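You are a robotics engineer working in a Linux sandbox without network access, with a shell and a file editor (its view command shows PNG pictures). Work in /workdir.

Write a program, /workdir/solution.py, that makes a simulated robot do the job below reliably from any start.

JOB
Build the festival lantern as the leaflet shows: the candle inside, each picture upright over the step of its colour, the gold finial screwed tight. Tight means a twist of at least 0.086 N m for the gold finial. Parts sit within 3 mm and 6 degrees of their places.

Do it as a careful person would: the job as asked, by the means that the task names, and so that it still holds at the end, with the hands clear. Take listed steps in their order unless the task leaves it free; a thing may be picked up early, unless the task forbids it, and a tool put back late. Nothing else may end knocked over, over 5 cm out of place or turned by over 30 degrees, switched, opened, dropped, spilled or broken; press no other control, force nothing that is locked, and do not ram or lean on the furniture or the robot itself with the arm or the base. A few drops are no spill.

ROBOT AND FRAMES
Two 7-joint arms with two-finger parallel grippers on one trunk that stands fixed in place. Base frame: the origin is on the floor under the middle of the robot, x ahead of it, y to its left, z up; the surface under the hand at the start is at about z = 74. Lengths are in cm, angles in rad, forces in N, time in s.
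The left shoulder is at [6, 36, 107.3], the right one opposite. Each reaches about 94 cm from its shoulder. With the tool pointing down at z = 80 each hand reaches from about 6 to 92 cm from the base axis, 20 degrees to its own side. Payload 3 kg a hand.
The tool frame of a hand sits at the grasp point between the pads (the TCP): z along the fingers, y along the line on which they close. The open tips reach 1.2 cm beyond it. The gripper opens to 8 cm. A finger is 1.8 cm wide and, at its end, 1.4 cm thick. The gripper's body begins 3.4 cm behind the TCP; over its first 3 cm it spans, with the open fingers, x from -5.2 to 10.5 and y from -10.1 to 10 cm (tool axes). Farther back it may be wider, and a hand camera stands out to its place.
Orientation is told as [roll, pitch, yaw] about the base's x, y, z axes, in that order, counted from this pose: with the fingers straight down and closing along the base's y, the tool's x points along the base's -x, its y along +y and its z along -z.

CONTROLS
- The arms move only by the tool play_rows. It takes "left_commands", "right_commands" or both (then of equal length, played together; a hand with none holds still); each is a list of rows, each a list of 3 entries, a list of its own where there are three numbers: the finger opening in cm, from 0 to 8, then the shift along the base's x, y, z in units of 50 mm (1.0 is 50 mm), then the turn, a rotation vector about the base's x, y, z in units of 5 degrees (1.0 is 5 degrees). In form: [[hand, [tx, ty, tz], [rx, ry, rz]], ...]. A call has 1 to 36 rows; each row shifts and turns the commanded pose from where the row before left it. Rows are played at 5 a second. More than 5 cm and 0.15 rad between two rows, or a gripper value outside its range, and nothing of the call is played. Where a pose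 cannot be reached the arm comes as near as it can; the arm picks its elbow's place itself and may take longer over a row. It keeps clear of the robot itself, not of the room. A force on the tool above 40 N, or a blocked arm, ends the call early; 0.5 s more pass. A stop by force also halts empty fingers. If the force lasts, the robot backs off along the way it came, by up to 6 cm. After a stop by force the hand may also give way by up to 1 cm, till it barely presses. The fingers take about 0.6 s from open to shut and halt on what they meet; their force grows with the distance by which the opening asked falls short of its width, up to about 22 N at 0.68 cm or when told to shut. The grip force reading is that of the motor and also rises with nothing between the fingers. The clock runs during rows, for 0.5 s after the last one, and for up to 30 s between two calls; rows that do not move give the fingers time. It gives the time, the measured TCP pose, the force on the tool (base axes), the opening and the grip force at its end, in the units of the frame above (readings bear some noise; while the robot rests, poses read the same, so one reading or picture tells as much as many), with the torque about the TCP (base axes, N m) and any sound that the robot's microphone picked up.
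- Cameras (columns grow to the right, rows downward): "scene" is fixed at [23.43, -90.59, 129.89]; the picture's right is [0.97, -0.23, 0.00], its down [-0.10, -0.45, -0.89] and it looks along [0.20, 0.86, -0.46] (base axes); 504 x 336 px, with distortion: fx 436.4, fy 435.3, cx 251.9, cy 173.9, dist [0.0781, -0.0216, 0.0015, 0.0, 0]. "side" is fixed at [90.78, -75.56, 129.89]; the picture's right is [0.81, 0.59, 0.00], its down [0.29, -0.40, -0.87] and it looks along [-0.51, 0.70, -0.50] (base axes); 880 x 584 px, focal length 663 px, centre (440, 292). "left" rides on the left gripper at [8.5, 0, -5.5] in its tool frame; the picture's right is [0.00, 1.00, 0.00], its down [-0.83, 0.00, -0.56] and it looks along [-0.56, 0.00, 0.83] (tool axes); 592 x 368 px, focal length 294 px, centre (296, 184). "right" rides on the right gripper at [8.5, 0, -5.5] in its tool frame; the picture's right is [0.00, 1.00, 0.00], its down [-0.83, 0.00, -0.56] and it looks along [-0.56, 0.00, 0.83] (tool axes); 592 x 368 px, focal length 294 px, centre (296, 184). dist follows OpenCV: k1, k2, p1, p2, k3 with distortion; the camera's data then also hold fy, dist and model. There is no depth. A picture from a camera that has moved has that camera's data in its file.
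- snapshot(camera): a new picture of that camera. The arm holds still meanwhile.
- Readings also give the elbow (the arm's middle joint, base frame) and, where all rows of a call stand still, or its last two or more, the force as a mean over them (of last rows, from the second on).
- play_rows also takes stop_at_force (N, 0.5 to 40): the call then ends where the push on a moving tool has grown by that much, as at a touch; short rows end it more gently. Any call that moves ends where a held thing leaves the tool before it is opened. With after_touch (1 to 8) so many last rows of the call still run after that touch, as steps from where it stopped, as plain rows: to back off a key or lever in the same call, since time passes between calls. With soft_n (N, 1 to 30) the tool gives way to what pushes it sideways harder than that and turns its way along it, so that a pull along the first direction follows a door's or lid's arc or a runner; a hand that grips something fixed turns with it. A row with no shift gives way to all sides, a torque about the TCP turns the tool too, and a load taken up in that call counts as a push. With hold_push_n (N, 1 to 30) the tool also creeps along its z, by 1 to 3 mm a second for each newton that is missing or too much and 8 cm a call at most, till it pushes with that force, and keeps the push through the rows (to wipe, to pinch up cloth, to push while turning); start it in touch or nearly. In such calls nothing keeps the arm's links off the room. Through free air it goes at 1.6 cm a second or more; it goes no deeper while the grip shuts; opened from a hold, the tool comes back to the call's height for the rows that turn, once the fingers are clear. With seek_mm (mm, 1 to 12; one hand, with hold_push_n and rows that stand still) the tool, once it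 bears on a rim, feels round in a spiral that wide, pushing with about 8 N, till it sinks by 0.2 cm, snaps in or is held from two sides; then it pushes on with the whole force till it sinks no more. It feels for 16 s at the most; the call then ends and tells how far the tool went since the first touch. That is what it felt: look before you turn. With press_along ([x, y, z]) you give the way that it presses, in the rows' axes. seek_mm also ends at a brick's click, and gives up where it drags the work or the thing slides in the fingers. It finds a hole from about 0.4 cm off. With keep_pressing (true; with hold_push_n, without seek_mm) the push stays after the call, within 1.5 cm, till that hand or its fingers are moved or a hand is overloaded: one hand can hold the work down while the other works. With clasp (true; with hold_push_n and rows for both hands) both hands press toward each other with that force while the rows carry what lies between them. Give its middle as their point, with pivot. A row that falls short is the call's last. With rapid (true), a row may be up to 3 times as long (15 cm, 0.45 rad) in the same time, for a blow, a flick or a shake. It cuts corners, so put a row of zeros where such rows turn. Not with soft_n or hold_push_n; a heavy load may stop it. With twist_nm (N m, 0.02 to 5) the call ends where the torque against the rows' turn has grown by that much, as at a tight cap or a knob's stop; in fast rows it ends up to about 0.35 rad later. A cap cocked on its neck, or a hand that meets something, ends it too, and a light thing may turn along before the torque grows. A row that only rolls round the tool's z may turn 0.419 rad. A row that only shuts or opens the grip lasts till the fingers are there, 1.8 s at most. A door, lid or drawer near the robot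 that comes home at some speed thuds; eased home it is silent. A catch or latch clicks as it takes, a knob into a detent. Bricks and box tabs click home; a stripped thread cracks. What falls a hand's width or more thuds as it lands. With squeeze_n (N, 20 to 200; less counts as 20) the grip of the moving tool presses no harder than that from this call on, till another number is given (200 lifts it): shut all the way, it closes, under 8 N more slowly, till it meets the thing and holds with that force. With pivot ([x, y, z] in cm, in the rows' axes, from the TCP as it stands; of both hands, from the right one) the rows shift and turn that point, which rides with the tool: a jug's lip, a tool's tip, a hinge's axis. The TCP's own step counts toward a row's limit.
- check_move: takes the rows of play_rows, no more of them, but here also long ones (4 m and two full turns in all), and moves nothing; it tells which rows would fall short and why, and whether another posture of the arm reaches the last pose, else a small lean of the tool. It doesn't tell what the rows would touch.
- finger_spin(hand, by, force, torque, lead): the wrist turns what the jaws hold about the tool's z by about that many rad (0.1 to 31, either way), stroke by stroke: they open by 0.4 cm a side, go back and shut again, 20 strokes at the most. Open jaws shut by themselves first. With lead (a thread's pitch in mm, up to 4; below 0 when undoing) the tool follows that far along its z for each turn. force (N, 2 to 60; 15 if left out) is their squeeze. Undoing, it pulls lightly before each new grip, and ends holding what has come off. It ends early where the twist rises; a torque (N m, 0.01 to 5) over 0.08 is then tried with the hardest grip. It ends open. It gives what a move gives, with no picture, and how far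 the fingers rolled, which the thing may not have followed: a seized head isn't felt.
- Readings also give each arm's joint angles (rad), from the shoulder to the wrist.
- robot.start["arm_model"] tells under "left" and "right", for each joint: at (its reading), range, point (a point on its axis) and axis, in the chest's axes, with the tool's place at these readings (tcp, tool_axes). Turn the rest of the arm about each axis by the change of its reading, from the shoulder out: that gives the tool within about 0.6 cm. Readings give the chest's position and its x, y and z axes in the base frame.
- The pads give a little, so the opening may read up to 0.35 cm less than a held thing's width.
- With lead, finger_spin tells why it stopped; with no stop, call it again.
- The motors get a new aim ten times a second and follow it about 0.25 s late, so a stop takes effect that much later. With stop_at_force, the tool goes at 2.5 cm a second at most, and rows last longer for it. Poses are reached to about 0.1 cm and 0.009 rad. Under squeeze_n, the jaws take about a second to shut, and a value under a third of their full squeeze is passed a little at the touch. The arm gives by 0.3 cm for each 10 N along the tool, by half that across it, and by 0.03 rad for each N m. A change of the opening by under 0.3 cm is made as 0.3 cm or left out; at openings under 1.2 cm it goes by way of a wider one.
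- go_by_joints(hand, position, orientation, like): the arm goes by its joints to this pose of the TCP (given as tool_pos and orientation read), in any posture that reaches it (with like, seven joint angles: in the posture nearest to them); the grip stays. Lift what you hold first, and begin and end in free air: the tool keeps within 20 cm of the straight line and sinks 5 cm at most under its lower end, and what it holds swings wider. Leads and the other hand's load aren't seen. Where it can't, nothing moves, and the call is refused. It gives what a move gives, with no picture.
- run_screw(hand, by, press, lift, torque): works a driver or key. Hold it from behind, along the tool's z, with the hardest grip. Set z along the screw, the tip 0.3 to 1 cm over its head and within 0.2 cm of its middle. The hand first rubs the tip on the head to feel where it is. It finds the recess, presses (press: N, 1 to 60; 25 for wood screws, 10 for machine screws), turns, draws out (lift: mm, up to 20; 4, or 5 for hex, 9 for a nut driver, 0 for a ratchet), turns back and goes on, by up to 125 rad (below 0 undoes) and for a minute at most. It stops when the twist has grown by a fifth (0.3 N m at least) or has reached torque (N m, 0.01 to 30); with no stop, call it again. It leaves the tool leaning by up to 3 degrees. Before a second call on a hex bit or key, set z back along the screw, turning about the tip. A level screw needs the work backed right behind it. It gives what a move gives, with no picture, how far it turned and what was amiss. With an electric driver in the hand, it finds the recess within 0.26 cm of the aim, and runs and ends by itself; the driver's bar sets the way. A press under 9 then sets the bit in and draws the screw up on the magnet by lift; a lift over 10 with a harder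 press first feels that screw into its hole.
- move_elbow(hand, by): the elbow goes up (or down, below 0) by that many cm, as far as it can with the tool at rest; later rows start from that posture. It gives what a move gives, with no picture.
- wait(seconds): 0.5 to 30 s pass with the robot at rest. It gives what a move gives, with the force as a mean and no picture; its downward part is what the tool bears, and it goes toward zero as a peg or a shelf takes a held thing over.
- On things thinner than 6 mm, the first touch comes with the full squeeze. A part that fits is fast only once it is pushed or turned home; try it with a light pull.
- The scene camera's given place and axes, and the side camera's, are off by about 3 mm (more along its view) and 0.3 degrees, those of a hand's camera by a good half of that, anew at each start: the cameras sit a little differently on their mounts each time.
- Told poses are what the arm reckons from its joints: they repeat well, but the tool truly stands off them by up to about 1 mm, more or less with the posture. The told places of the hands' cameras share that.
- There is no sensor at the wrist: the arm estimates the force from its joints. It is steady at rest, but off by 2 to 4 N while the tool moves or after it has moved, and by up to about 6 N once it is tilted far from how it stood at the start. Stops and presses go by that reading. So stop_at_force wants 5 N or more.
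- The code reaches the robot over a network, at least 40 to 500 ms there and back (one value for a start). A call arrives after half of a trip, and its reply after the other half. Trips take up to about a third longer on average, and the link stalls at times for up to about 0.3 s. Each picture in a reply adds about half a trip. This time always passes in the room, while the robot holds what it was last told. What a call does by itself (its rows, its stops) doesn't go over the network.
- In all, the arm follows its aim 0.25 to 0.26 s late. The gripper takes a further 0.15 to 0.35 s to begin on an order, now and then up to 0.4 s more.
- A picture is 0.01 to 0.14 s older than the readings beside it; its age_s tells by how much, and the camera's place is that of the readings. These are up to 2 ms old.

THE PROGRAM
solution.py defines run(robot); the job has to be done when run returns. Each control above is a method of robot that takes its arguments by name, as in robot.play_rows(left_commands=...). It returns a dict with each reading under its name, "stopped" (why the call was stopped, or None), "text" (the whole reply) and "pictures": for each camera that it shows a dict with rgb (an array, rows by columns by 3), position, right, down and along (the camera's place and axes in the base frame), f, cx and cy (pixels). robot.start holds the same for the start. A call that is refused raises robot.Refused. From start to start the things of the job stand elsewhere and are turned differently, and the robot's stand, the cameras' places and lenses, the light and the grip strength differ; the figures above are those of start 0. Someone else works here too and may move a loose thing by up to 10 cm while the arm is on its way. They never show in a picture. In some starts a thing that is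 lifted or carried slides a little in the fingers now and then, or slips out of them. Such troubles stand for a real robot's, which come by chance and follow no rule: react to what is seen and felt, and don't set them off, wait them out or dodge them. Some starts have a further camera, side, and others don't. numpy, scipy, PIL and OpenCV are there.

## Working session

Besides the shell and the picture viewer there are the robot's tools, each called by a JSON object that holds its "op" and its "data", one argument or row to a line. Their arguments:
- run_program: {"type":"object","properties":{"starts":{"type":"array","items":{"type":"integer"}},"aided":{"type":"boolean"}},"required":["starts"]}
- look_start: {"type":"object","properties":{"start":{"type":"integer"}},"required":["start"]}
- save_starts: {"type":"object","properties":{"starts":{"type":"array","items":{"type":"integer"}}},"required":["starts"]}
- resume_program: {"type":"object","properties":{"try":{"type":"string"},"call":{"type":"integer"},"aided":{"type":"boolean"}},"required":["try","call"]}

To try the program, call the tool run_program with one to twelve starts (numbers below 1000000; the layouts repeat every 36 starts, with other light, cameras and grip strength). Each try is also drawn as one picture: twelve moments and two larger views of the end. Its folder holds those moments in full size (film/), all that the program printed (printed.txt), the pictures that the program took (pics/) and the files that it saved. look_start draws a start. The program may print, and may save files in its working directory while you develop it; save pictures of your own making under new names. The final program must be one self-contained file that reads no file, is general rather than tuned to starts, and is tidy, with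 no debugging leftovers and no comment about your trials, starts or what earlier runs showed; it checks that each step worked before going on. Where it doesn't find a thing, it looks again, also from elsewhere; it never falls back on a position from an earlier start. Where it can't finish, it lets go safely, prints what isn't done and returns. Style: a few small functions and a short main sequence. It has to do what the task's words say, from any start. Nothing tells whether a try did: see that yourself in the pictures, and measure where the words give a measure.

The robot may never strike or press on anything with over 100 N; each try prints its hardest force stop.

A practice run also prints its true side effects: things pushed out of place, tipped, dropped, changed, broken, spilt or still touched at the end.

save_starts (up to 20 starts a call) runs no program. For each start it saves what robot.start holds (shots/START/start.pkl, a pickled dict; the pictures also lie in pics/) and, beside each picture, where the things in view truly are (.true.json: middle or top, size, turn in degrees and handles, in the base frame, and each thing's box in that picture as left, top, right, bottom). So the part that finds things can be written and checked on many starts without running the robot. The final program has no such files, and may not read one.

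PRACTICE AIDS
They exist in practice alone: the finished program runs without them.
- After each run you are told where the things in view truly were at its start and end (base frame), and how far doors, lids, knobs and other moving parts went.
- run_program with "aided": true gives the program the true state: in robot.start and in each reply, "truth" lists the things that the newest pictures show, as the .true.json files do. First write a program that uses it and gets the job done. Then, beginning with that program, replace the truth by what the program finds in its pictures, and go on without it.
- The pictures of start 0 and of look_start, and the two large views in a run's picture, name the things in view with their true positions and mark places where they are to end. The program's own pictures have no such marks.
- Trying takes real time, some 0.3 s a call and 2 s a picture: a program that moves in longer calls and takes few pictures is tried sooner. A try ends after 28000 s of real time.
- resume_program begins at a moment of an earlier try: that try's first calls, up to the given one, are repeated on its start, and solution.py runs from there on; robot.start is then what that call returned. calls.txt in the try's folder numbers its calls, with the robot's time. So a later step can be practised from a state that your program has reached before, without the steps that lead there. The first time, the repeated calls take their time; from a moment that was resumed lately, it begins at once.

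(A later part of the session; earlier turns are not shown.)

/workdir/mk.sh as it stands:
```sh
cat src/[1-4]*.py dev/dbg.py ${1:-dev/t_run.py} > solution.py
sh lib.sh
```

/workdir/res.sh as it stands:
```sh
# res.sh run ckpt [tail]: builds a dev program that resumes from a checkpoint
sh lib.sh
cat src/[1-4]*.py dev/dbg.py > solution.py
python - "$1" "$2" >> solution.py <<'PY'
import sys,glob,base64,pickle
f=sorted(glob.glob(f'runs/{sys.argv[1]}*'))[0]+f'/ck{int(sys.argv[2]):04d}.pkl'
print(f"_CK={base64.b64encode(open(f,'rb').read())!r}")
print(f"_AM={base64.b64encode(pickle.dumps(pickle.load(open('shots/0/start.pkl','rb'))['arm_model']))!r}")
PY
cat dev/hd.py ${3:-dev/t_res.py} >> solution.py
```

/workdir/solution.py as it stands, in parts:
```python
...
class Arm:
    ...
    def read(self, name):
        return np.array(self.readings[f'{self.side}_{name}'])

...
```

```bash
cd /workdir && sed -n 400,760p src/4*.py
```

```text
        def effort(arm, place, grasp, rise):
            tool = place @ grasp
            tools = tool, backed(tool, 4), backed(tool, 8), up(5) @ tool, up(rise) @ tool
            return room.effort(arm, tools, part.span(grasp) + 2)

        for k, (grasp, goals, cost) in sorted(enumerate(ways), key=lambda entry: entry[1][2]):
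            if sum(option[0] < cost + 5 for option in options) > 20:
                break
            for arm in self.arms:
                takes = [(take, turn) for turn in variants(part) if (take := effort(arm, part.pose @ turn, grasp, 12)) < np.inf]
                gives = [(effort(arm, goal, grasp, part.depth + 3), goal) for goal in goals if takes]
                options += [(take + give + cost + 2 * self.tried[part, arm, k], arm, k, turn, goal)
                            for (take, turn), (give, goal) in product(takes, gives) if give < np.inf]
        for _, arm, k, turn, goal in sorted(options, key=lambda option: option[0])[:20]:
            grasp = ways[k][0]
            take, give = part.pose @ turn @ grasp, goal @ grasp
            self.park(but=arm)
            if arm.can_follow(*self.route(arm, backed(take, 7)), take, up(12) @ take, up(part.depth + 3) @ give, give):
                self.tried[part, arm, k] += 1
                part.pose = part.pose @ turn
                return arm, grasp, goal
        return None

    def enclose(self, arm, part, grasp):
        """Goes down round the part, makes sure that it is still there and centres the fingers on it."""
        self.reach(arm, backed(part.pose @ grasp, 6))
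        arm.grip(part.span(grasp) + 2)
        tool = arm.tool()
        for attempt in range(4):
            arm.move(part.pose @ grasp, start=tool, step=0.4, stop_at_force=10)
            view = arm.look()
            tool = view.tool
            fit(part, [view], self.scene(), FIRM)
            if outline_match(part, [view], self.scene())[0] < 0.5:
                break
            tidy_pose(part)
            if (abs((inv(tool) @ part.pose @ grasp)[:3, 3]) < (0.2, 0.06 + 0.04 * attempt, 0.2)).all():
                return
        self.let_go(arm, part, grasp)
        raise Setback(f'the fingers do not get round the {part.name}')

    def pick(self, arm, part, grasp):
        self.enclose(arm, part, grasp)
        self.lift(arm, part, grasp)

    def lift(self, arm, part, grasp):
        """Shuts the fingers, makes sure that they have the part and nothing else, and raises it a little."""
        arm.grip(0)
        arm.pinch, span = arm.read('finger_gap'), part.span(grasp)
        if not max(0.3 * span if part.lies() else span - 0.5, 0.1) < arm.pinch < 1.1 * span + 0.2:
            self.let_go(arm, part, grasp)
            raise Setback(f'the fingers missed the {part.name}')
        arm.load, arm.source, arm.grasp, arm.hold = part, part.pose, grasp, inv(grasp)
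        part.seated, part.home = False, part.pose if part.home is None else part.home
        arm.move(up(2) @ arm.tool(), step=0.7)
        self.measure_hold(arm)

    def let_go(self, arm, part, grasp):
        arm.load = None
        arm.grip(part.span(grasp) + 2)
        arm.move(backed(arm.tool(), 6), step=1.5)

    def measure_hold(self, arm):
        """Takes a picture and finds in it how the part sits in the fingers."""
        view, part = arm.look(), arm.load
        part.pose = view.tool @ arm.hold
        fit(part, [view], self.scene(), GRIPPED, OUTLINE + CREASES + DETAIL, view.tool @ inv(arm.grasp), arm.grasp)
        arm.hold = inv(view.tool) @ part.pose
        return view

    # ------------------------------------------------------------ putting things

    def line_up(self, arm, turn):
        """Brings the held part right over its seat."""
        part = arm.load
        rise = up(part.depth + HOVER)
        aside = pose((0, -4 if part.thin else 0, 0.4))  # clear of the step of its colour
        self.reach(arm, rise @ self.seat_of(part) @ aside @ turn @ inv(arm.hold))
        view = self.measure_hold(arm)
        for attempt in range(8):
            part.pose = view.tool @ arm.hold
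            if attempt < 3:
                self.measure_lantern([view], part)
            goal = rise @ self.seat_of(part) @ turn
            if part.turns == ROUND:
                goal = goal @ spin(lean_and_yaw(inv(goal) @ part.pose)[1])
            shift, angle = (goal - part.pose)[:3, 3], apart(goal, part.pose)[1]
            if abs(shift[:2]).max() < 0.045 + 0.01 * attempt and angle < 0.012 and abs(shift[2]) < 0.2:
                return view.tool, pose(shift) @ view.tool
            arm.move((goal @ inv(part.pose) if angle > 0.007 else pose(shift)) @ view.tool, start=view.tool, step=0.5)
            view = arm.look()
        raise Setback(f'the {part.name} cannot be lined up')

    def find_grooves(self, arm, start, above):
        """Starts a panel between its posts and sways it, so that a post that rides on its edge drops on."""
        entered = up(-HOVER - 2) @ above
        if arm.move(entered, start=start, step=0.25, stop_at_force=8):
            arm.move(*(entered @ pose((0, y, 0)) for y in (0.3, -0.3, 0)), start=entered, step=0.07, stop_at_force=8)
        return arm.look().tool

    def lower(self, arm, start, end):
        """Goes down to the end pose or till something bears, and gives how much of the way is left."""
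        if start[2, 3] - end[2, 3] > 4:
            if not arm.move(up(2) @ end, start=start, step=0.3, stop_at_force=8):
                return arm.tool()[2, 3] - end[2, 3]
            start = arm.look().tool
        arm.move(up(-0.1) @ end, start=start, step=0.15, stop_at_force=8)
        return arm.tool()[2, 3] - end[2, 3]

    def insert(self, arm, turn):
        part = arm.load
        for _ in range(4):
            start, above = self.line_up(arm, turn)
            if part.thin:
                start = self.find_grooves(arm, start, above)
            end = up(part.slide + part.thread - HOVER - part.depth) @ above
            if self.lower(arm, start, end) < 0.45 and part.snug:
                arm.press()
            if arm.tool()[2, 3] - end[2, 3] < 0.3:
                return
            arm.move(above, step=0.5)
        raise Setback(f'the {part.name} does not go in')

    def check_seated(self, arm, part):
        part.pose = self.seat_of(part)
        if not self.sits(part, [arm.look()]):
            self.confirm(arm, part, arm.tool())
        part.seated = True

    def set_down(self, arm, place):
        """Stands the held part at a place, feeling for the slot if that is in a rack, and lets go."""
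        part = arm.load
        self.reach(arm, up(2.5) @ place @ inv(arm.hold))
        self.measure_hold(arm)
        for aside in (0, 0.12, -0.12, 0.24, -0.24, 0):
            end = place @ inv(arm.hold) @ pose((0, aside, 0))
            arm.move(up(1.8) @ end, step=0.5)
            if self.lower(arm, arm.look().tool, end) < 0.5 or not part.racked:
                break
        part.pose = arm.tool() @ arm.hold
        self.let_go(arm, part, arm.grasp)

    # ------------------------------------------------------------ parts that have gone astray

    def best_levering(self, panel, place, room, rims=range(4)):
        """Gives the cost, arm, rim and side of the easiest way to lever up a panel that lies at this place."""
        options = [(np.inf, None, None, None)]
        for rim, side in product(rims, (0, np.pi)):
            path = levering(panel, place, room, rim, side)
            for arm in self.arms if path else ():
                cost = max(room.effort(arm, [up(0.5) @ tool, up(4) @ tool], gap) for gap, tool in [*path[::6], path[-1]])
                options.append((cost + 6 * min(rim, 4 - rim), arm, rim, side))
        return min(options, key=lambda option: option[0])

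    def lever_up(self, arm, panel, rim, side):
        """Takes up a lying panel, and stands it in a slot on the rim that it was swung about."""
        path = levering(panel, panel.pose, self.room(panel), rim, side)
        (widest, last), hinge, _, length = path[0], *hinge_of(panel, rim)
        ahead = (panel.pose @ hinge)[:3, 1] * (1, 1, 0)
        arm.opening = widest
        self.reach(arm, pose(0.6 * ahead) @ up(3) @ last)
        arm.move(pose(0.6 * ahead) @ last, start=arm.look().tool, step=0.2, stop_at_force=10)
        last, rows = arm.look().tool, []
        for gap, tool in path[1:]:
            tool, arm.opening = pose(0.15 * (gap - widest) * ahead) @ up(-0.3) @ tool, gap * (gap > 1.2)
            rows, last = rows + arm.rows([last, tool], 0.5) + arm.rows([tool, tool], 1), tool
        arm.play(rows)
        grasp = hinge @ pose((0, length + 1.2 - BITE, THICKNESS / 2)) @ roll(-QUARTER) @ spin(side) @ DOWN
        self.lift(arm, panel, grasp)
        stance = panel.resting(roll(QUARTER) @ inv(hinge), 0)
        goals = [slot @ turn @ stance for slot in self.free_slots(panel) for turn in variants(panel)]
        room = self.room(panel)
        self.set_down(arm, min(goals, key=lambda goal: room.effort(arm, [goal @ grasp], 2.3) + upset_cost(goal),
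                               default=arm.source))

    def obstruction(self, panel, track):
        """Rates how far a panel whose face slides along a track runs into things, most of all those that must not yield."""
        cost, half = 0, (panel.shape.high - panel.shape.middle)[::2]
        for thing in (self.board, *self.scene()):
            points = put(thing.pose, thing.shape.wire)
            points = points[abs(points[:, 2] - BOARD - 0.9) < 0.8]
            if thing is not panel:
                depth = np.array([(half - abs(put(inv(face), points)[:, :2])).min(1) for face in track])
                loose = thing in self.parts and not (thing.seated or thing.racked)
                cost += (3 if loose else 40) * depth[:, depth[0] < 0].max(initial=0)
        return cost

    def tracks_to_brink(self, panel, room):
        """Gives the best ways for a lying panel's face to slide to where it can be levered up, each with a cost."""
        face, tracks = face_of(panel), []
        start = pose(panel.middle()) @ spin(lean_and_yaw(panel.pose @ face)[1])
        for goal, rim in brinks(self.board, panel):
            end = up((start - goal @ face)[2, 3]) @ goal @ face
            distance, angle = apart(start, end)
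            if distance < 30 and angle < 2.4 and np.isfinite(cost := self.best_levering(panel, goal, room, [rim])[0]):
                for bend in ((0.5, 0.5, 0), (0.1, 0.9, 0), (0.9, 0.1, 0)):
                    track = between([start, pose((start - end)[:3, 3] * bend) @ end, end], 1.5)
                    tracks.append((cost + distance / 2 + 3 * angle + self.obstruction(panel, track), track))
        return sorted(tracks, key=lambda entry: entry[0])[:12]

    def drag_to_brink(self, panel):
        """Slides a lying panel under the fingertips toward the board's edge, as far as the hand has room."""
        room, options = self.room(panel), []
        holds = [pose((x, y, 1.6)) @ spin(k * np.pi / 6) @ DOWN for x, y, k in product((-2.7, 0, 2.7), (-3.5, 0, 3.5), range(12))]
        for (cost, track), arm, hold in product(self.tracks_to_brink(panel, room), self.arms, holds):
            tools = [face @ hold for face in track]
            efforts = list(takewhile(lambda effort: effort < 18, (room.effort(arm, [tool], 3) for tool in tools)))
            left = len(tools) - len(efforts) + 3 * (room.floor(tools[-1][:3, 3]) < BOARD)
            if len(efforts) >= min(4, len(tools)):
                cost += max(efforts) + norm(hold[:2, 3]) + 8 * np.sqrt(left) + 5 * self.tried[panel, arm, hold.tobytes()]
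                options.append((cost, arm, hold, tools[:len(efforts)]))
        if not options or abs(panel.pose[2, 1]) < 0.8 or panel.corners()[:, 2].max() < BOARD:
            raise Setback(f'the {panel.name} lies so that it cannot be taken')
        _, arm, hold, tools = min(options, key=lambda option: option[0])
        self.tried[panel, arm, hold.tobytes()] += 1
        arm.opening = 3
        self.reach(arm, up(2.5) @ tools[0])
        arm.drag(*tools)
        panel.pose = tools[-1] @ inv(face_of(panel) @ hold)

    def take_up(self, panel):
        cost, arm, rim, side = self.best_levering(panel, panel.pose, self.room(panel))
        self.tried[panel, 'lever'] += 1
        if np.isfinite(cost) and self.tried[panel, 'lever'] % 3:
            self.lever_up(arm, panel, rim, side)
        else:
            self.drag_to_brink(panel)

    def shift(self, part):
        """Brings a part that no hand can take straight to its seat to where it stands upright, or at least free."""
        if part.thin:
            ways = ways_to_rack(part, self.free_slots(part))
        else:
            spots = self.free_spots(part)
            ways = ways_upright(part, spots) + ways_aside(part, spots) if part.lies() else ways_to(part, spots)
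        if plan := self.plan(part, ways):
            arm, grasp, goal = plan
            if self.locate(arm, part, backed(part.pose @ grasp, 7)):
                self.pick(arm, part, grasp)
                self.set_down(arm, goal)
                if part.name == 'post' and part.pose[2, 2] < -0.5:
                    part.pose = part.pose @ part.ends[1]
        elif part.thin:
            self.take_up(part)
        else:
            raise Setback(f'no hand can take the {part.name}')

    # ------------------------------------------------------------ the steps

    def take_back(self, part):
        """Returns a part to where it came from, as what it rests on has to be fitted anew."""
        plan = self.plan(part, ways_to(part, [part.home]))
        if not plan:
            raise Setback(f'no hand can take the {part.name} out again')
        arm, grasp, goal = plan
        self.locate(arm, part, backed(part.pose @ grasp, 7))
        self.pick(arm, part, grasp)
        arm.move(up(part.depth) @ arm.tool(), step=0.7)
        self.set_down(arm, goal)

    def approach(self, part):
        """Plans how to fit a part and brings the hand over it; gives the arm, the grasp and the turn in the seat."""
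        for _ in range(8):
            if part.home is not None or tilt_of(part.pose) > 0.15:
                self.inspect(part)
            seat = up(part.slide + 0.5) @ self.seat_of(part)
            plan = not part.lies() and self.plan(part, ways_to(part, [seat]))
            if not plan:
                self.shift(part)
                continue
            arm, grasp, goal = plan
            if part.covers:
                self.travel(arm, up(part.depth + HOVER) @ goal @ grasp)
                self.measure_lantern([arm.look()], part)
            if self.locate(arm, part, backed(part.pose @ grasp, 7)):
                return arm, grasp, inv(seat) @ goal
        raise Setback(f'the {part.name} cannot be brought to stand free')

    def install(self, part):
        self.tried[part] += 1
        if part.pose is None:
            raise Setback(f'the {part.name} is not to be seen')
        arm, grasp, turn = self.approach(part)
        self.pick(arm, part, grasp)
        self.insert(arm, turn)
        self.let_go(arm, part, grasp)
        self.check_seated(arm, part)

    def tighten(self, finial):
        """Screws the finial down till the twist rises, and makes sure that it has come home."""
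        arm, grasp = min(product(self.arms, (turn @ grasp_of(finial, 0) for turn in variants(finial))),
                         key=lambda option: option[0].strain(finial.pose @ option[1]))
        self.confirm(arm, finial, backed(finial.pose @ grasp, 5))
        tidy_pose(finial)
        self.enclose(arm, finial, up(-0.1) @ grasp)
        stopped = None
        for _ in range(5):
            stopped = stopped or arm.screw(TWIST)
        self.let_go(arm, finial, grasp)
        if 'twist' not in (stopped or ''):
            raise Setback('the finial does not get tight')
        self.confirm(arm, finial, arm.tool())
        if (finial.pose - self.seat_of(finial))[2, 3] > 0.35:
            raise Setback('the finial has not come home')
        self.tight = True

    def free_hands(self):
        for arm in self.arms:
            if arm.load:
                self.set_down(arm, arm.source)

    def carry_on(self):
        """Takes stock, and does in the leaflet's order what is still to do."""
        self.free_hands()
        for _ in LOOKOUTS:
            self.survey()
            if all(part.pose is not None for part in self.parts):
                break
        for part in reversed(self.parts):
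            if part.seated and not all(other.seated for other in part.rests_on):
                self.take_back(part)
        while due := self.due():
            self.install(due[0])
        self.tighten(self.parts[-1])

    def attempt(self, step):
        """Runs a step and tells whether it went through."""
        try:
            step()
        except (Setback, self.robot.Refused) as setback:
            print(f'Setback: {setback}.')
            return False
        return True

    def get_ready(self):
        for arm in self.arms:
            arm.calibrate()
            arm.move(at_height(arm.tool(), 110))

    def report(self):
        missing = [f'the {part.name} is not in its place' for part in self.parts if not part.seated]
        if missing or not self.tight:
            print('Not done:', '; '.join([*missing, 'the finial is not screwed tight']) + '.')
        else:
            print('The lantern is built and the finial is tight.')


def run(robot):
    job = Job(robot)
    job.attempt(job.get_ready)
    for _ in range(TRIES):
        if job.attempt(job.carry_on):
            break
    job.attempt(job.free_hands)
    job.attempt(job.park)
    job.report()
```

```bash
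cd /workdir && cat dev/dbg.py dev/t_run.py dev/t_res.py dev/t_c.py dev/t_b.py dev/hd.py lib.sh
```

```text
# ---- development only
import pickle as _pk, time as _tm, functools as _ft
np.set_printoptions(precision=3,suppress=True,linewidth=200)
_N=[0]; _pic=[0]
import builtins as _bi
def print(*a,**k):
    with open('log.txt','a') as f: _bi.print(*a,file=f)
    if not str(a[0]).startswith(('   [','[','===')): _bi.print(*a)
class _Rob:
    def __init__(s,r): s._r=r; s.start=r.start; s.Refused=r.Refused
    def __getattr__(s,n):
        f=getattr(s._r,n)
        def g(**k):
            r=f(**k); _N[0]+=1
            if n=='check_move' and 'short' in r['text']: print(f'   [{_N[0]}] check:',r['text'][:150])
            if r.get('stopped'): print(f'   [{_N[0]}] STOP',r['stopped'][:90],[(r.get(h+'_wrist_force'),r.get(h+'_tool_pos')) for h in('left','right') if h+'_commands' in k],r.get('sound'))
            if n=='go_by_joints': print(f'   [{_N[0]}] swing',k['hand'],r[k['hand']+'_elbow'],'moved',round(norm(np.array(k['position'])-r[k['hand']+'_tool_pos']),2))
            if n=='finger_spin' or 'twist_nm' in k or 'seek_mm' in k: print(f'[{_N[0]}]',n,r.get('stopped'),r.get('fingers rolled'),r.get('strokes'),[r.get(k['hand']+x) for x in('_tool_pos','_wrist_force')] if 'hand' in k else '')
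            return r
        return g
def _tw(T): return np.r_[T[:3,3],turn_of(T)]
_fit=fit; _insearch=[0]; _shots={}
def fit(part,views,scene,spread,*a,**k):
    p0=part.pose; _fit(part,views,scene,spread,*a,**k)
    if _insearch[0]: return
    m,n=outline_match(part,views,scene); e=misses(views,[nearest_edges(v,part,scene,DETAIL[-1]) for v in views],part.pose)
    print(f'   [{_N[0]}] fit {part.name}{" (held)" if np.array_equal(spread,GRIPPED) else ""} d={_tw(inv(p0)@part.pose)} out={m:.2f}/{n} det={(abs(e)<.5).mean() if len(e) else 0:.2f}/{len(e)}'+_true(part))
    _keep(part,views,scene,p0)
def _keep(part,views,scene,p0):
    if part.name in('lantern','board'): return
    _shots.setdefault(_N[0],[]).append(dict(name=part.name,i=([_job.plinth]+_job.parts).index(part),before=p0,after=part.pose,poses=[p.pose for p in [_job.plinth]+_job.parts],views=[v.n for v in views],corr=[inv(v.told)@v.camera for v in views]))
_search=search
def search(part,views,scene,*a,**k):
    _insearch[0]=1; p0=part.pose; s=_search(part,views,scene,*a,**k); _insearch[0]=0
    print(f'   [{_N[0]}] search {part.name} {s:.2f} at {part.middle()} tilt {np.degrees(tilt_of(part.pose)):.1f} yaw {np.degrees(lean_and_yaw(part.pose)[1]):.1f}'+_true(part)); _keep(part,views,scene,p0); return s
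_truth=[None]
def _true(part):
    th=_truth[0]
    if not th: return ''
    if isinstance(th,dict): th=th.get('things',[])
    key={'top frame':'frame'}.get(part.name,part.name).replace(' panel',' picture')
    c=[t for t in th if key in t['name'] and 'centre' in t]
    if not c: return ''
    t=min(c,key=lambda t:norm(np.array(t['centre'])-part.middle()))
    return f" | err {(part.middle()-t['centre']).round(2)} yaw {np.degrees(wrap(lean_and_yaw(part.pose)[1]-np.radians(t['yaw']),QUARTER)):.1f} tilt {np.degrees(tilt_of(part.pose)):.1f}/{t['tilt']}"
_look=Arm.look; _views={}
def _look2(s):
    r=s.robot.snapshot(camera=s.side); p=r['pictures'][s.side]; v=View(p,float(s.read('finger_gap')),s.correction); v.n=_N[0]; p=dict(p,truth=r.get('truth')); _truth[0]=r.get('truth')
    _pk.dump((p,float(s.read('finger_gap'))),open(f'v{v.n:04d}.pkl','wb')); return v
Arm.look=_look2
def _log(cls,name,show):
    f=getattr(cls,name,None)
    if f is None: return
    def g(s,*a,**k):
        try: r=f(s,*a,**k)
        except Setback as e: print(f'[{_N[0]}] {name} SETBACK {e}'); raise
        t=show(s,r,*a)
        if t: print(f'[{_N[0]}] {name}',t)
        return r
    setattr(cls,name,g)
def _desc(a,T): c=a.coordinates(T); return f'{c[:3].round(1)} lean {np.degrees(norm(c[3:6])):.0f} yaw {np.degrees(c[6]):.0f} strain {a.strain(T):.1f}'
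_log(Job,'plan',lambda s,r,p,g,*a:f'{p.name}: none' if not r else f'{p.name}: {r[0].side} take {_desc(r[0],p.pose@r[1])} give {_desc(r[0],r[2]@r[1])}')
def _elb(a):
    c=np.cross(a.wrist(a.tool())-a.shoulder,(0,0,1)); return (a.read('elbow')-a.shoulder)@c/norm(c)
_cross=Job.cross
def _cross2(s,a,g):
    _cross(s,a,g); d=apart(a.tool(),g)
    if d[0]>0.4 or d[1]>0.03 or abs(_elb(a))>6: print(f'   [{_N[0]}] cross {a.side} short {d[0]:.2f} {d[1]:.2f} elbow {_elb(a):.1f} {a.read("elbow")} at {_desc(a,a.tool())}')
Job.cross=_cross2
def _posts():
    th=_truth[0] or []
    if isinstance(th,dict): th=th.get('things',[])
    return [t['tilt'] for t in th if 'post' in t['name']]
_log(Job,'find_grooves',lambda s,r,*a:f'posts {_posts()}')
_log(Arm,'calibrate',lambda a,r:f'{_tw(a.correction)}')
_log(Job,'pick',lambda s,r,a,*x:f"gap {a.read('finger_gap')} force {a.read('grip_force')}")
_log(Job,'line_up',lambda s,r,a,t:f"off {_tw(inv(s.seat_of(a.load)@t)@a.load.pose)} f {a.read('wrist_force')}")
_log(Job,'lower',lambda s,r,a,*x:f"left {r:.2f} f {a.read('wrist_force')} posts {_posts()}")
_log(Job,'check_seated',lambda s,r,a,p:f"{p.name} {_tw(inv(s.plinth.pose@p.seat)@p.pose)}")
_log(Job,'confirm',lambda s,r,a,p,h:f'{p.name} {_tw(inv(s.seat_of(p))@p.pose)}')
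_log(Job,'set_down',lambda s,r,a,p:'done')
_log(Job,'shift',lambda s,r,p:_ckpt('shifted '+p.name))
_log(Job,'inspect',lambda s,r,p:f"{p.name} at {p.middle()} tilt {np.degrees(tilt_of(p.pose)):.0f} slope {np.degrees(np.arccos(abs(p.pose[2,1]))):.0f} board {_tw(s.board.pose)}"+_true(p))
_log(Job,'lever_up',lambda s,r,a,p,rim,side:f'{a.side} rim {rim}')
_log(Job,'lift',lambda s,r,a,p,g:f"gap {a.read('finger_gap')}" if p.lies() else '')
_log(Job,'drag_to_brink',lambda s,r,p:f'to {put(inv(s.board.pose),p.middle())}')
_log(Job,'tighten',lambda s,r,p:f'tight {_tw(inv(s.seat_of(p))@p.pose)}')
_log(Job,'survey',lambda s,r:_ckpt('survey'))
_log(Job,'install',lambda s,r,p:_ckpt(p.name))
def _ckpt(tag):
    _pk.dump(dict(n=_N[0],poses=[(p.pose,p.seated,p.home) for p in [_job.plinth]+_job.parts],board=_job.board.pose,corr=[a.correction for a in _job.arms],op=[a.opening for a in _job.arms]),open(f'ck{_N[0]:04d}.pkl','wb')); print(f'=== checkpoint {_N[0]} {tag}')
    _pk.dump(_shots,open('shots.pkl','wb'))
def _load(job,f):
    c=_pk.load(open(f,'rb')); _N[0]=c['n']; job.board.pose=c.get('board')
    for p,(a,b,st) in zip([job.plinth]+job.parts,c['poses']): p.pose,p.seated,p.home=a,b,st
    for a,x,o in zip(job.arms,c['corr'],c['op']): a.correction,a.opening=x,o
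_init=Job.__init__
def _init2(s,robot):
    global _job; _job=s; _init(s,robot)
Job.__init__=_init2
_catch=Exception
def _guard(f):
    import traceback
    try: f()
    except _catch as e: print('CRASH',repr(e)[:200],[(t.name,t.lineno) for t in traceback.extract_tb(e.__traceback__)][-4:])
    finally: _pk.dump(_shots,open('shots.pkl','wb'))
_run=run
def run(robot):
    _guard(lambda:(_run(_Rob(robot)),print('cpu',round(_tm.process_time()))))
_run=run
def run(robot):
    global Job
    job=_resume(robot); job.get_ready=lambda:None; Job=lambda r:job
    _guard(lambda:_run(robot))
# drops each panel once on its way, and lets the job recover; ends before the frame
def _dropper(job,most=4,seed=0):
    class Done(Exception): pass
    install,insert=job.install,job.insert; dropped=set(p for p in job.parts if p.home is not None and not p.seated); fails=Counter()
    def inst(part):
        if part.covers or (part.thin and part not in dropped and len(dropped)>=most): raise Done
        try: install(part); print(f'=== installed {part.name}') if part.thin else 0
        except Setback: fails[part]+=1; print(f'=== gave up {part.name}') if fails[part]==4 else 0; raise
    def ins(arm,turn):
        part=arm.load
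        if part.thin and part not in dropped:
            dropped.add(part); fails[part]-=1; rnd=np.random.default_rng(seed+len(dropped)+int(abs(job.plinth.pose[0,3])*100))
            rows=arm.rows([arm.tool(),*job.route(arm,up(part.depth+HOVER)@job.seat_of(part)@pose((0,-4,.4))@turn@inv(arm.hold))],3)
            k=min(int(rnd.integers(2,9)),len(rows)-2); arm.load=None
            arm.play(rows[:k-1]+[[1.5,*r[1:]] for r in rows[k-1:k+2]]); arm.grip(0); part.pose=arm.tool()@arm.hold; print(f'=== drop {part.name} call {_N[0]} row {k}',arm.read('tool_pos')); _ckpt('dropped')
            raise Setback('dropped')
        insert(arm,turn)
    def due():
        loose=[p for p in job.parts if not p.seated and fails[p]<4]
        return sorted((p for p in loose if p.step==loose[0].step),key=lambda p:job.tried[p]//2)
    job.install,job.insert,job.due=inst,ins,due
    def go():
        with suppress(Done):
            for _ in range(24):
                if job.attempt(job.carry_on): break
        job.attempt(job.park)
    _guard(go)
def run(robot):
    _dropper(_resume(robot),most=1)
# drops each panel once on its way, and lets the job recover; ends before the frame
def _dropper(job,most=4,seed=0):
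    class Done(Exception): pass
    install,insert=job.install,job.insert; dropped=set(p for p in job.parts if p.home is not None and not p.seated); fails=Counter()
    def inst(part):
        if part.covers or (part.thin and part not in dropped and len(dropped)>=most): raise Done
        try: install(part); print(f'=== installed {part.name}') if part.thin else 0
        except Setback: fails[part]+=1; print(f'=== gave up {part.name}') if fails[part]==4 else 0; raise
    def ins(arm,turn):
        part=arm.load
        if part.thin and part not in dropped:
            dropped.add(part); fails[part]-=1; rnd=np.random.default_rng(seed+len(dropped)+int(abs(job.plinth.pose[0,3])*100))
            rows=arm.rows([arm.tool(),*job.route(arm,up(part.depth+HOVER)@job.seat_of(part)@pose((0,-4,.4))@turn@inv(arm.hold))],3)
            k=min(int(rnd.integers(2,9)),len(rows)-2); arm.load=None
            arm.play(rows[:k-1]+[[1.5,*r[1:]] for r in rows[k-1:k+2]]); arm.grip(0); part.pose=arm.tool()@arm.hold; print(f'=== drop {part.name} call {_N[0]} row {k}',arm.read('tool_pos')); _ckpt('dropped')
            raise Setback('dropped')
        insert(arm,turn)
    def due():
        loose=[p for p in job.parts if not p.seated and fails[p]<4]
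        return sorted((p for p in loose if p.step==loose[0].step),key=lambda p:job.tried[p]//2)
    job.install,job.insert,job.due=inst,ins,due
    def go():
        with suppress(Done):
            for _ in range(24):
                if job.attempt(job.carry_on): break
        job.attempt(job.park)
    _guard(go)
def run(robot):
    job=Job(_Rob(robot)); job.get_ready(); _dropper(job)
def _resume(robot):
    import base64
    open('ck.pkl','wb').write(base64.b64decode(_CK))
    r=_Rob(robot); r.start=dict(robot.start); r.start.update({k:v for k,v in robot.wait(seconds=0.5).items() if k!='pictures'})
    if 'arm_model' not in r.start: r.start['arm_model']=_pk.loads(base64.b64decode(_AM))
    job=Job(r); _load(job,'ck.pkl'); _N[0]+=1; return job
cat src/[1-4]*.py > dev/lib.py
```

```bash
cd /workdir && sh lib.sh && (time OMP_NUM_THREADS=1 S=a timeout 560 python dev/simu.py 2) 2>&1 | tail -n 8; tail -n 5 runs/sima/log.txt | cut -c1-200; sh res.sh 042_start0 160 dev/t_c.py; python -c "import ast;ast.parse(open('solution.py').read())"
```

```text
The lantern is built and the finial is tight.
cpu 74
off seat: []

real	1m13.475s
user	1m12.123s
sys	0m1.716s
[358] confirm finial [ 0.008 -0.001 -0.01   0.005  0.004  0.001]
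[358] tighten tight [ 0.008 -0.001 -0.01   0.005  0.004  0.001]
The lantern is built and the finial is tight.
cpu 74
off seat: []
```

{"op": "resume_program", "data": {
  "try": "042_start0",
  "call": 160,
  "aided": true
}}

```text
start 0: the program ran to its end; ended at 480 s after 93 calls; force stops 0; side effects: none; picture: runs/046_start0/film.png
truly, at the start (base frame, cm): lantern plinth middle [48.5, -6.2, 76.4], turned -90.0 degrees; battery candle middle [27.1, 20.7, 77.8], turned -80.0 degrees; lantern post middle [33.5, 26.3, 81.4], turned -90.0 degrees; lantern post middle [33.5, 20.3, 81.4], turned -90.0 degrees; lantern post middle [33.5, 14.3, 81.4], turned -90.0 degrees; lantern post middle [33.5, 8.3, 81.4], turned -90.0 degrees; yellow picture panel middle [32.5, -22.2, 80.4], turned 0.0 degrees; blue picture panel middle [32.5, -27.8, 80.4], turned 0.0 degrees; orange picture panel middle [32.5, -33.4, 80.4], turned 0.0 degrees; purple picture panel middle [32.5, -39.0, 80.4], turned 0.0 degrees; top frame middle [50.5, 15.9, 79.3], turned 41.0 degrees; large roof middle [54.3, -27.9, 76.7], turned 132.0 degrees; small roof middle [51.2, 33.2, 76.2], turned -78.0 degrees; gold finial middle [24.1, -8.9, 76.2], turned 64.0 degrees; green craft board middle [42.5, -6.2, 75.3], turned -90.0 degrees; lantern leaflet middle [78.1, 18.6, 87.3], turned -82.0 degrees
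truly, at the end (base frame, cm): lantern plinth middle [48.5, -6.2, 76.4], turned -90.0 degrees; battery candle middle [48.5, -6.1, 79.3], turned 11.0 degrees; lantern post middle [43.5, -1.3, 82.8], turned -180.0 degrees; lantern post middle [53.5, -1.3, 82.8], turned -90.0 degrees; lantern post middle [43.5, -11.2, 82.8], turned -90.0 degrees; lantern post middle [53.5, -11.2, 82.8], turned -90.0 degrees; yellow picture panel middle [32.5, -22.2, 80.4], turned 0.0 degrees; blue picture panel middle [32.3, -27.3, 80.4], turned 0.0 degrees; orange picture panel middle [32.5, -33.4, 80.4], turned 0.0 degrees; purple picture panel middle [48.6, -1.2, 82.8], turned 0.0 degrees; top frame middle [50.5, 15.9, 79.3], turned 41.0 degrees; large roof middle [54.3, -27.9, 76.7], turned 132.0 degrees; small roof middle [51.2, 33.2, 76.2], turned -78.0 degrees; gold finial middle [24.1, -8.9, 76.2], turned 64.0 degrees
Setback: the purple panel lies so that it cannot be taken.
```

```bash
cd /workdir && grep -v "fit " runs/046_start0/log.txt | cut -c1-220 | head -n 60
```

```text
   [171] search lantern 1.47 at [48.501 -6.161 82.134] tilt 0.1 yaw -90.0 | err [0.   0.04 5.73] yaw -0.0 tilt 0.1/0
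   [171] search large roof 1.70 at [ 54.31  -27.844  76.705] tilt 0.1 yaw 42.3 | err [0.01 0.06 0.  ] yaw 0.3 tilt 0.1/0
   [171] search top frame 1.71 at [50.48  15.991 79.38 ] tilt 0.2 yaw 40.8 | err [-0.02  0.09  0.08] yaw -0.2 tilt 0.2/0
   [171] search small roof 1.21 at [51.239 33.22  76.289] tilt 9.4 yaw -168.4 | err [0.04 0.02 0.09] yaw -0.4 tilt 9.4/9
   [171] search finial 1.67 at [24.153 -8.744 76.231] tilt 32.2 yaw -169.3 | err [0.05 0.16 0.03] yaw 36.7 tilt 32.2/31
   [171] search purple panel 1.52 at [ 35.1   -29.604  79.71 ] tilt 27.6 yaw -180.0 | err [ 0.   -0.   -0.19] yaw 0.0 tilt 27.6/28
   [171] search orange panel 1.33 at [ 32.497 -33.387  80.383] tilt 0.2 yaw 0.0 | err [-0.    0.01 -0.02] yaw 0.0 tilt 0.2/0
   [171] search blue panel 1.22 at [ 32.485 -26.862  80.462] tilt 0.6 yaw 0.1 | err [-0.02  0.44  0.06] yaw 0.1 tilt 0.6/6
   [171] search yellow panel 1.39 at [ 32.515 -22.115  80.445] tilt 0.1 yaw 0.0 | err [0.01 0.09 0.05] yaw 0.0 tilt 0.1/0
=== checkpoint 171 survey
   [175] search purple panel 1.89 at [ 35.003 -29.596  79.991] tilt 27.9 yaw -179.6 | err [-0.1   0.    0.09] yaw 0.4 tilt 27.9/28
[175] inspect purple panel at [ 35.003 -29.596  79.991] tilt 28 slope 62 board [42.403 -6.159 75.144  0.002  0.002 -0.002] | err [-0.1   0.    0.09] yaw 0.4 tilt 27.9/28
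[175] plan purple panel: none
[175] plan purple panel: none
[175] drag_to_brink SETBACK the purple panel lies so that it cannot be taken
[175] shift SETBACK the purple panel lies so that it cannot be taken
[175] install SETBACK the purple panel lies so that it cannot be taken
Setback: the purple panel lies so that it cannot be taken.
   [182] swing left [-0.12, 35.8, 139.39] moved 0.03
   [186] search lantern 1.58 at [48.367 -6.121 82.141] tilt 0.1 yaw -90.0 | err [-0.13  0.08  5.74] yaw -0.0 tilt 0.1/0
   [186] search large roof 1.66 at [ 54.195 -27.817  76.689] tilt 0.2 yaw 42.2 | err [-0.11  0.08 -0.01] yaw 0.2 tilt 0.2/0
   [186] search top frame 1.73 at [50.386 15.988 79.417] tilt 0.1 yaw 40.8 | err [-0.11  0.09  0.12] yaw -0.2 tilt 0.1/0
   [186] search small roof 1.22 at [51.07  33.245 76.365] tilt 9.5 yaw -169.0 | err [-0.13  0.04  0.17] yaw -1.0 tilt 9.5/9
   [186] search finial 1.71 at [23.95  -8.753 76.254] tilt 31.5 yaw -7.4 | err [-0.15  0.15  0.05] yaw 18.6 tilt 31.5/31
   [186] search purple panel 1.42 at [ 34.95  -29.58   79.974] tilt 28.0 yaw -179.6 | err [-0.15  0.02  0.07] yaw 0.4 tilt 28.0/28
   [186] search orange panel 1.26 at [ 32.386 -33.335  80.392] tilt 0.2 yaw -0.0 | err [-0.11  0.06 -0.01] yaw -0.0 tilt 0.2/0
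   [186] search blue panel 1.20 at [ 32.379 -27.242  80.54 ] tilt 5.8 yaw 179.9 | err [-0.12  0.06  0.14] yaw -0.1 tilt 5.8/6
   [186] search yellow panel 1.59 at [ 32.344 -22.103  80.511] tilt 0.3 yaw -0.1 | err [-0.16  0.1   0.11] yaw -0.1 tilt 0.3/0
=== checkpoint 186 survey
   [190] search purple panel 1.89 at [ 34.998 -29.573  79.955] tilt 28.1 yaw -179.5 | err [-0.1   0.03  0.05] yaw 0.5 tilt 28.1/28
[190] inspect purple panel at [ 34.998 -29.573  79.955] tilt 28 slope 62 board [42.416 -6.175 75.167  0.003  0.002 -0.003] | err [-0.1   0.03  0.05] yaw 0.5 tilt 28.1/28
[190] plan purple panel: none
[191] plan purple panel: right take [ 38.1 -27.7  83.4] lean 52 yaw -11 strain 5.5 give [ 35.5 -39.   84.3] lean 45 yaw -0 strain 3.9
   [196] search purple panel 1.20 at [ 35.065 -29.678  79.972] tilt 27.7 yaw 0.2 | err [-0.04 -0.08  0.07] yaw 0.2 tilt 27.7/28
[204] pick gap 0.31 force 22.0
   [210] STOP stopped in row 7 (right hand): the force on the tool changed by as much as was asked; the  [([1.2, 1.8, -1.2], [35.72, -38.98, 85.78])] None
[210] lower left 1.25 f [ 1.2  1.8 -1.2] posts [0, 0, 0, 0]
   [213] STOP stopped in row 7 (right hand): the force on the tool changed by as much as was asked; the  [([0.6, 1.9, -0.1], [35.64, -38.82, 85.78])] None
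[213] lower left 1.25 f [ 0.6  1.9 -0.1] posts [0, 0, 0, 0]
[216] lower left -0.14 f [0.6 1.9 0.6] posts [0, 0, 0, 0]
[218] set_down done
=== checkpoint 218 shifted purple panel
   [222] search purple panel 1.62 at [ 32.384 -39.022  80.613] tilt 0.2 yaw -0.4 | err [-0.02 -0.02  0.21] yaw -0.4 tilt 0.2/0
[222] inspect purple panel at [ 32.384 -39.022  80.613] tilt 0 slope 90 board [42.409 -6.027 75.184  0.003  0.002 -0.001] | err [-0.02 -0.02  0.21] yaw -0.4 tilt 0.0/0
[223] plan purple panel: right take [ 32.4 -39.   84.7] lean 15 yaw -0 strain 2.9 give [48.4 -1.1 87.4] lean 15 yaw -0 strain 1.4
   [227] search purple panel 1.48 at [ 32.39  -39.037  80.535] tilt 0.2 yaw -0.2 | err [-0.01 -0.04  0.14] yaw -0.2 tilt 0.2/0
[234] pick gap 0.31 force 21.9
   [236] swing right [18.1, -26.18, 136.01] moved 0.02
[242] line_up off [-0.064  0.073 12.003 -0.     0.003 -0.004] f [ 0.8  0.5 -1.3]
[245] find_grooves posts [0, 0, 0, 0]
[248] lower left 0.09 f [ 0.1 -0.8  4.6] posts [0, 0, 0, 0]
[251] check_seated purple panel [-0.128 -0.024  0.021  0.003 -0.009 -0.002]
=== checkpoint 251 purple panel
=== installed purple panel
   [253] swing right [1.21, -34.9, 139.59] moved 0.04
```

View /workdir/runs/046_start0/film.png

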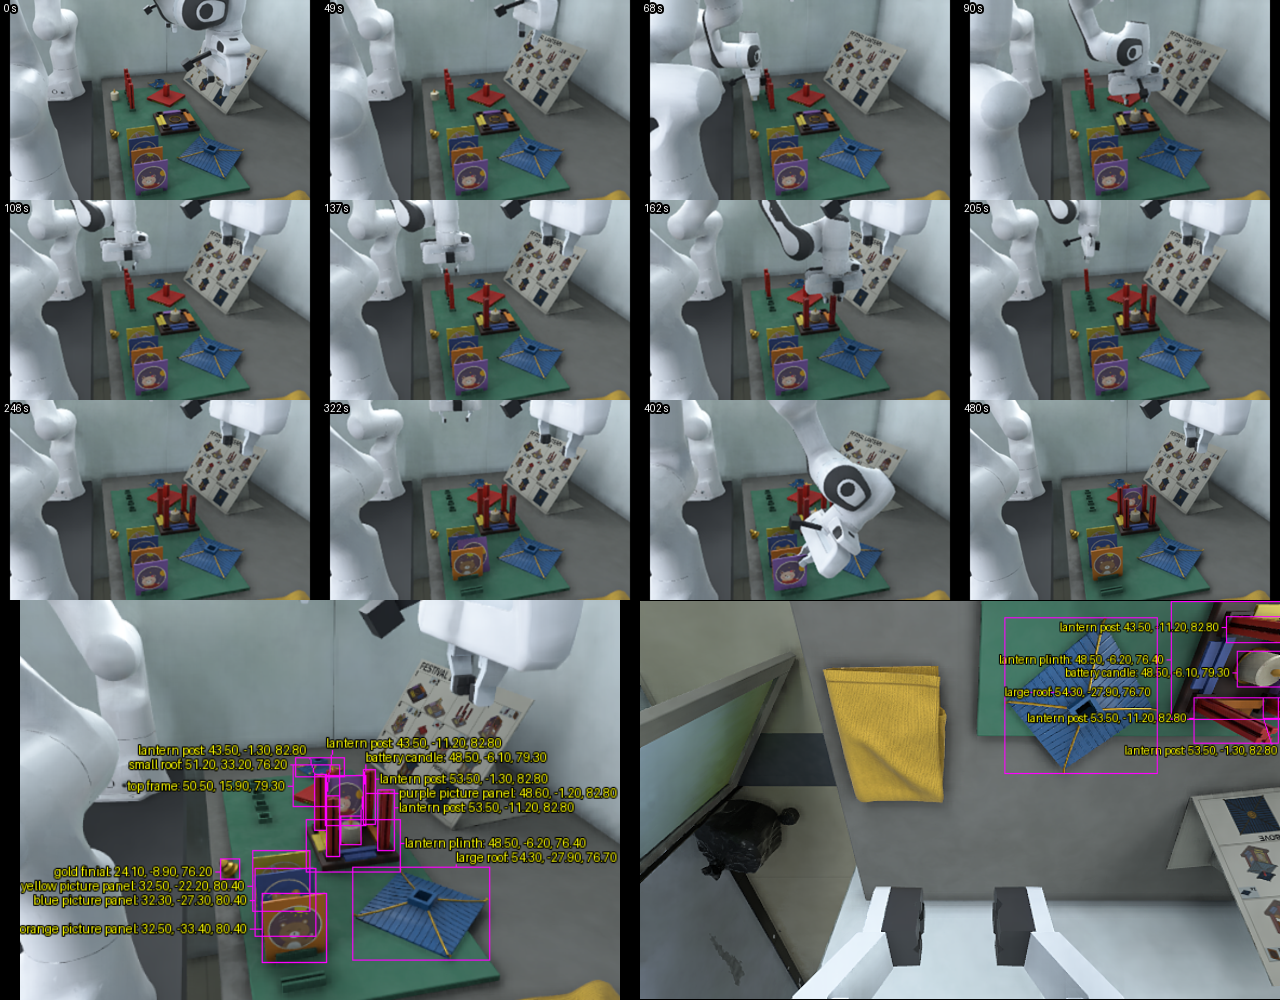

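```bash
cd /workdir && cp -r src src_046 && sh mk.sh && python -c "import ast;ast.parse(open('solution.py').read())"
```

```text
(no output)
```

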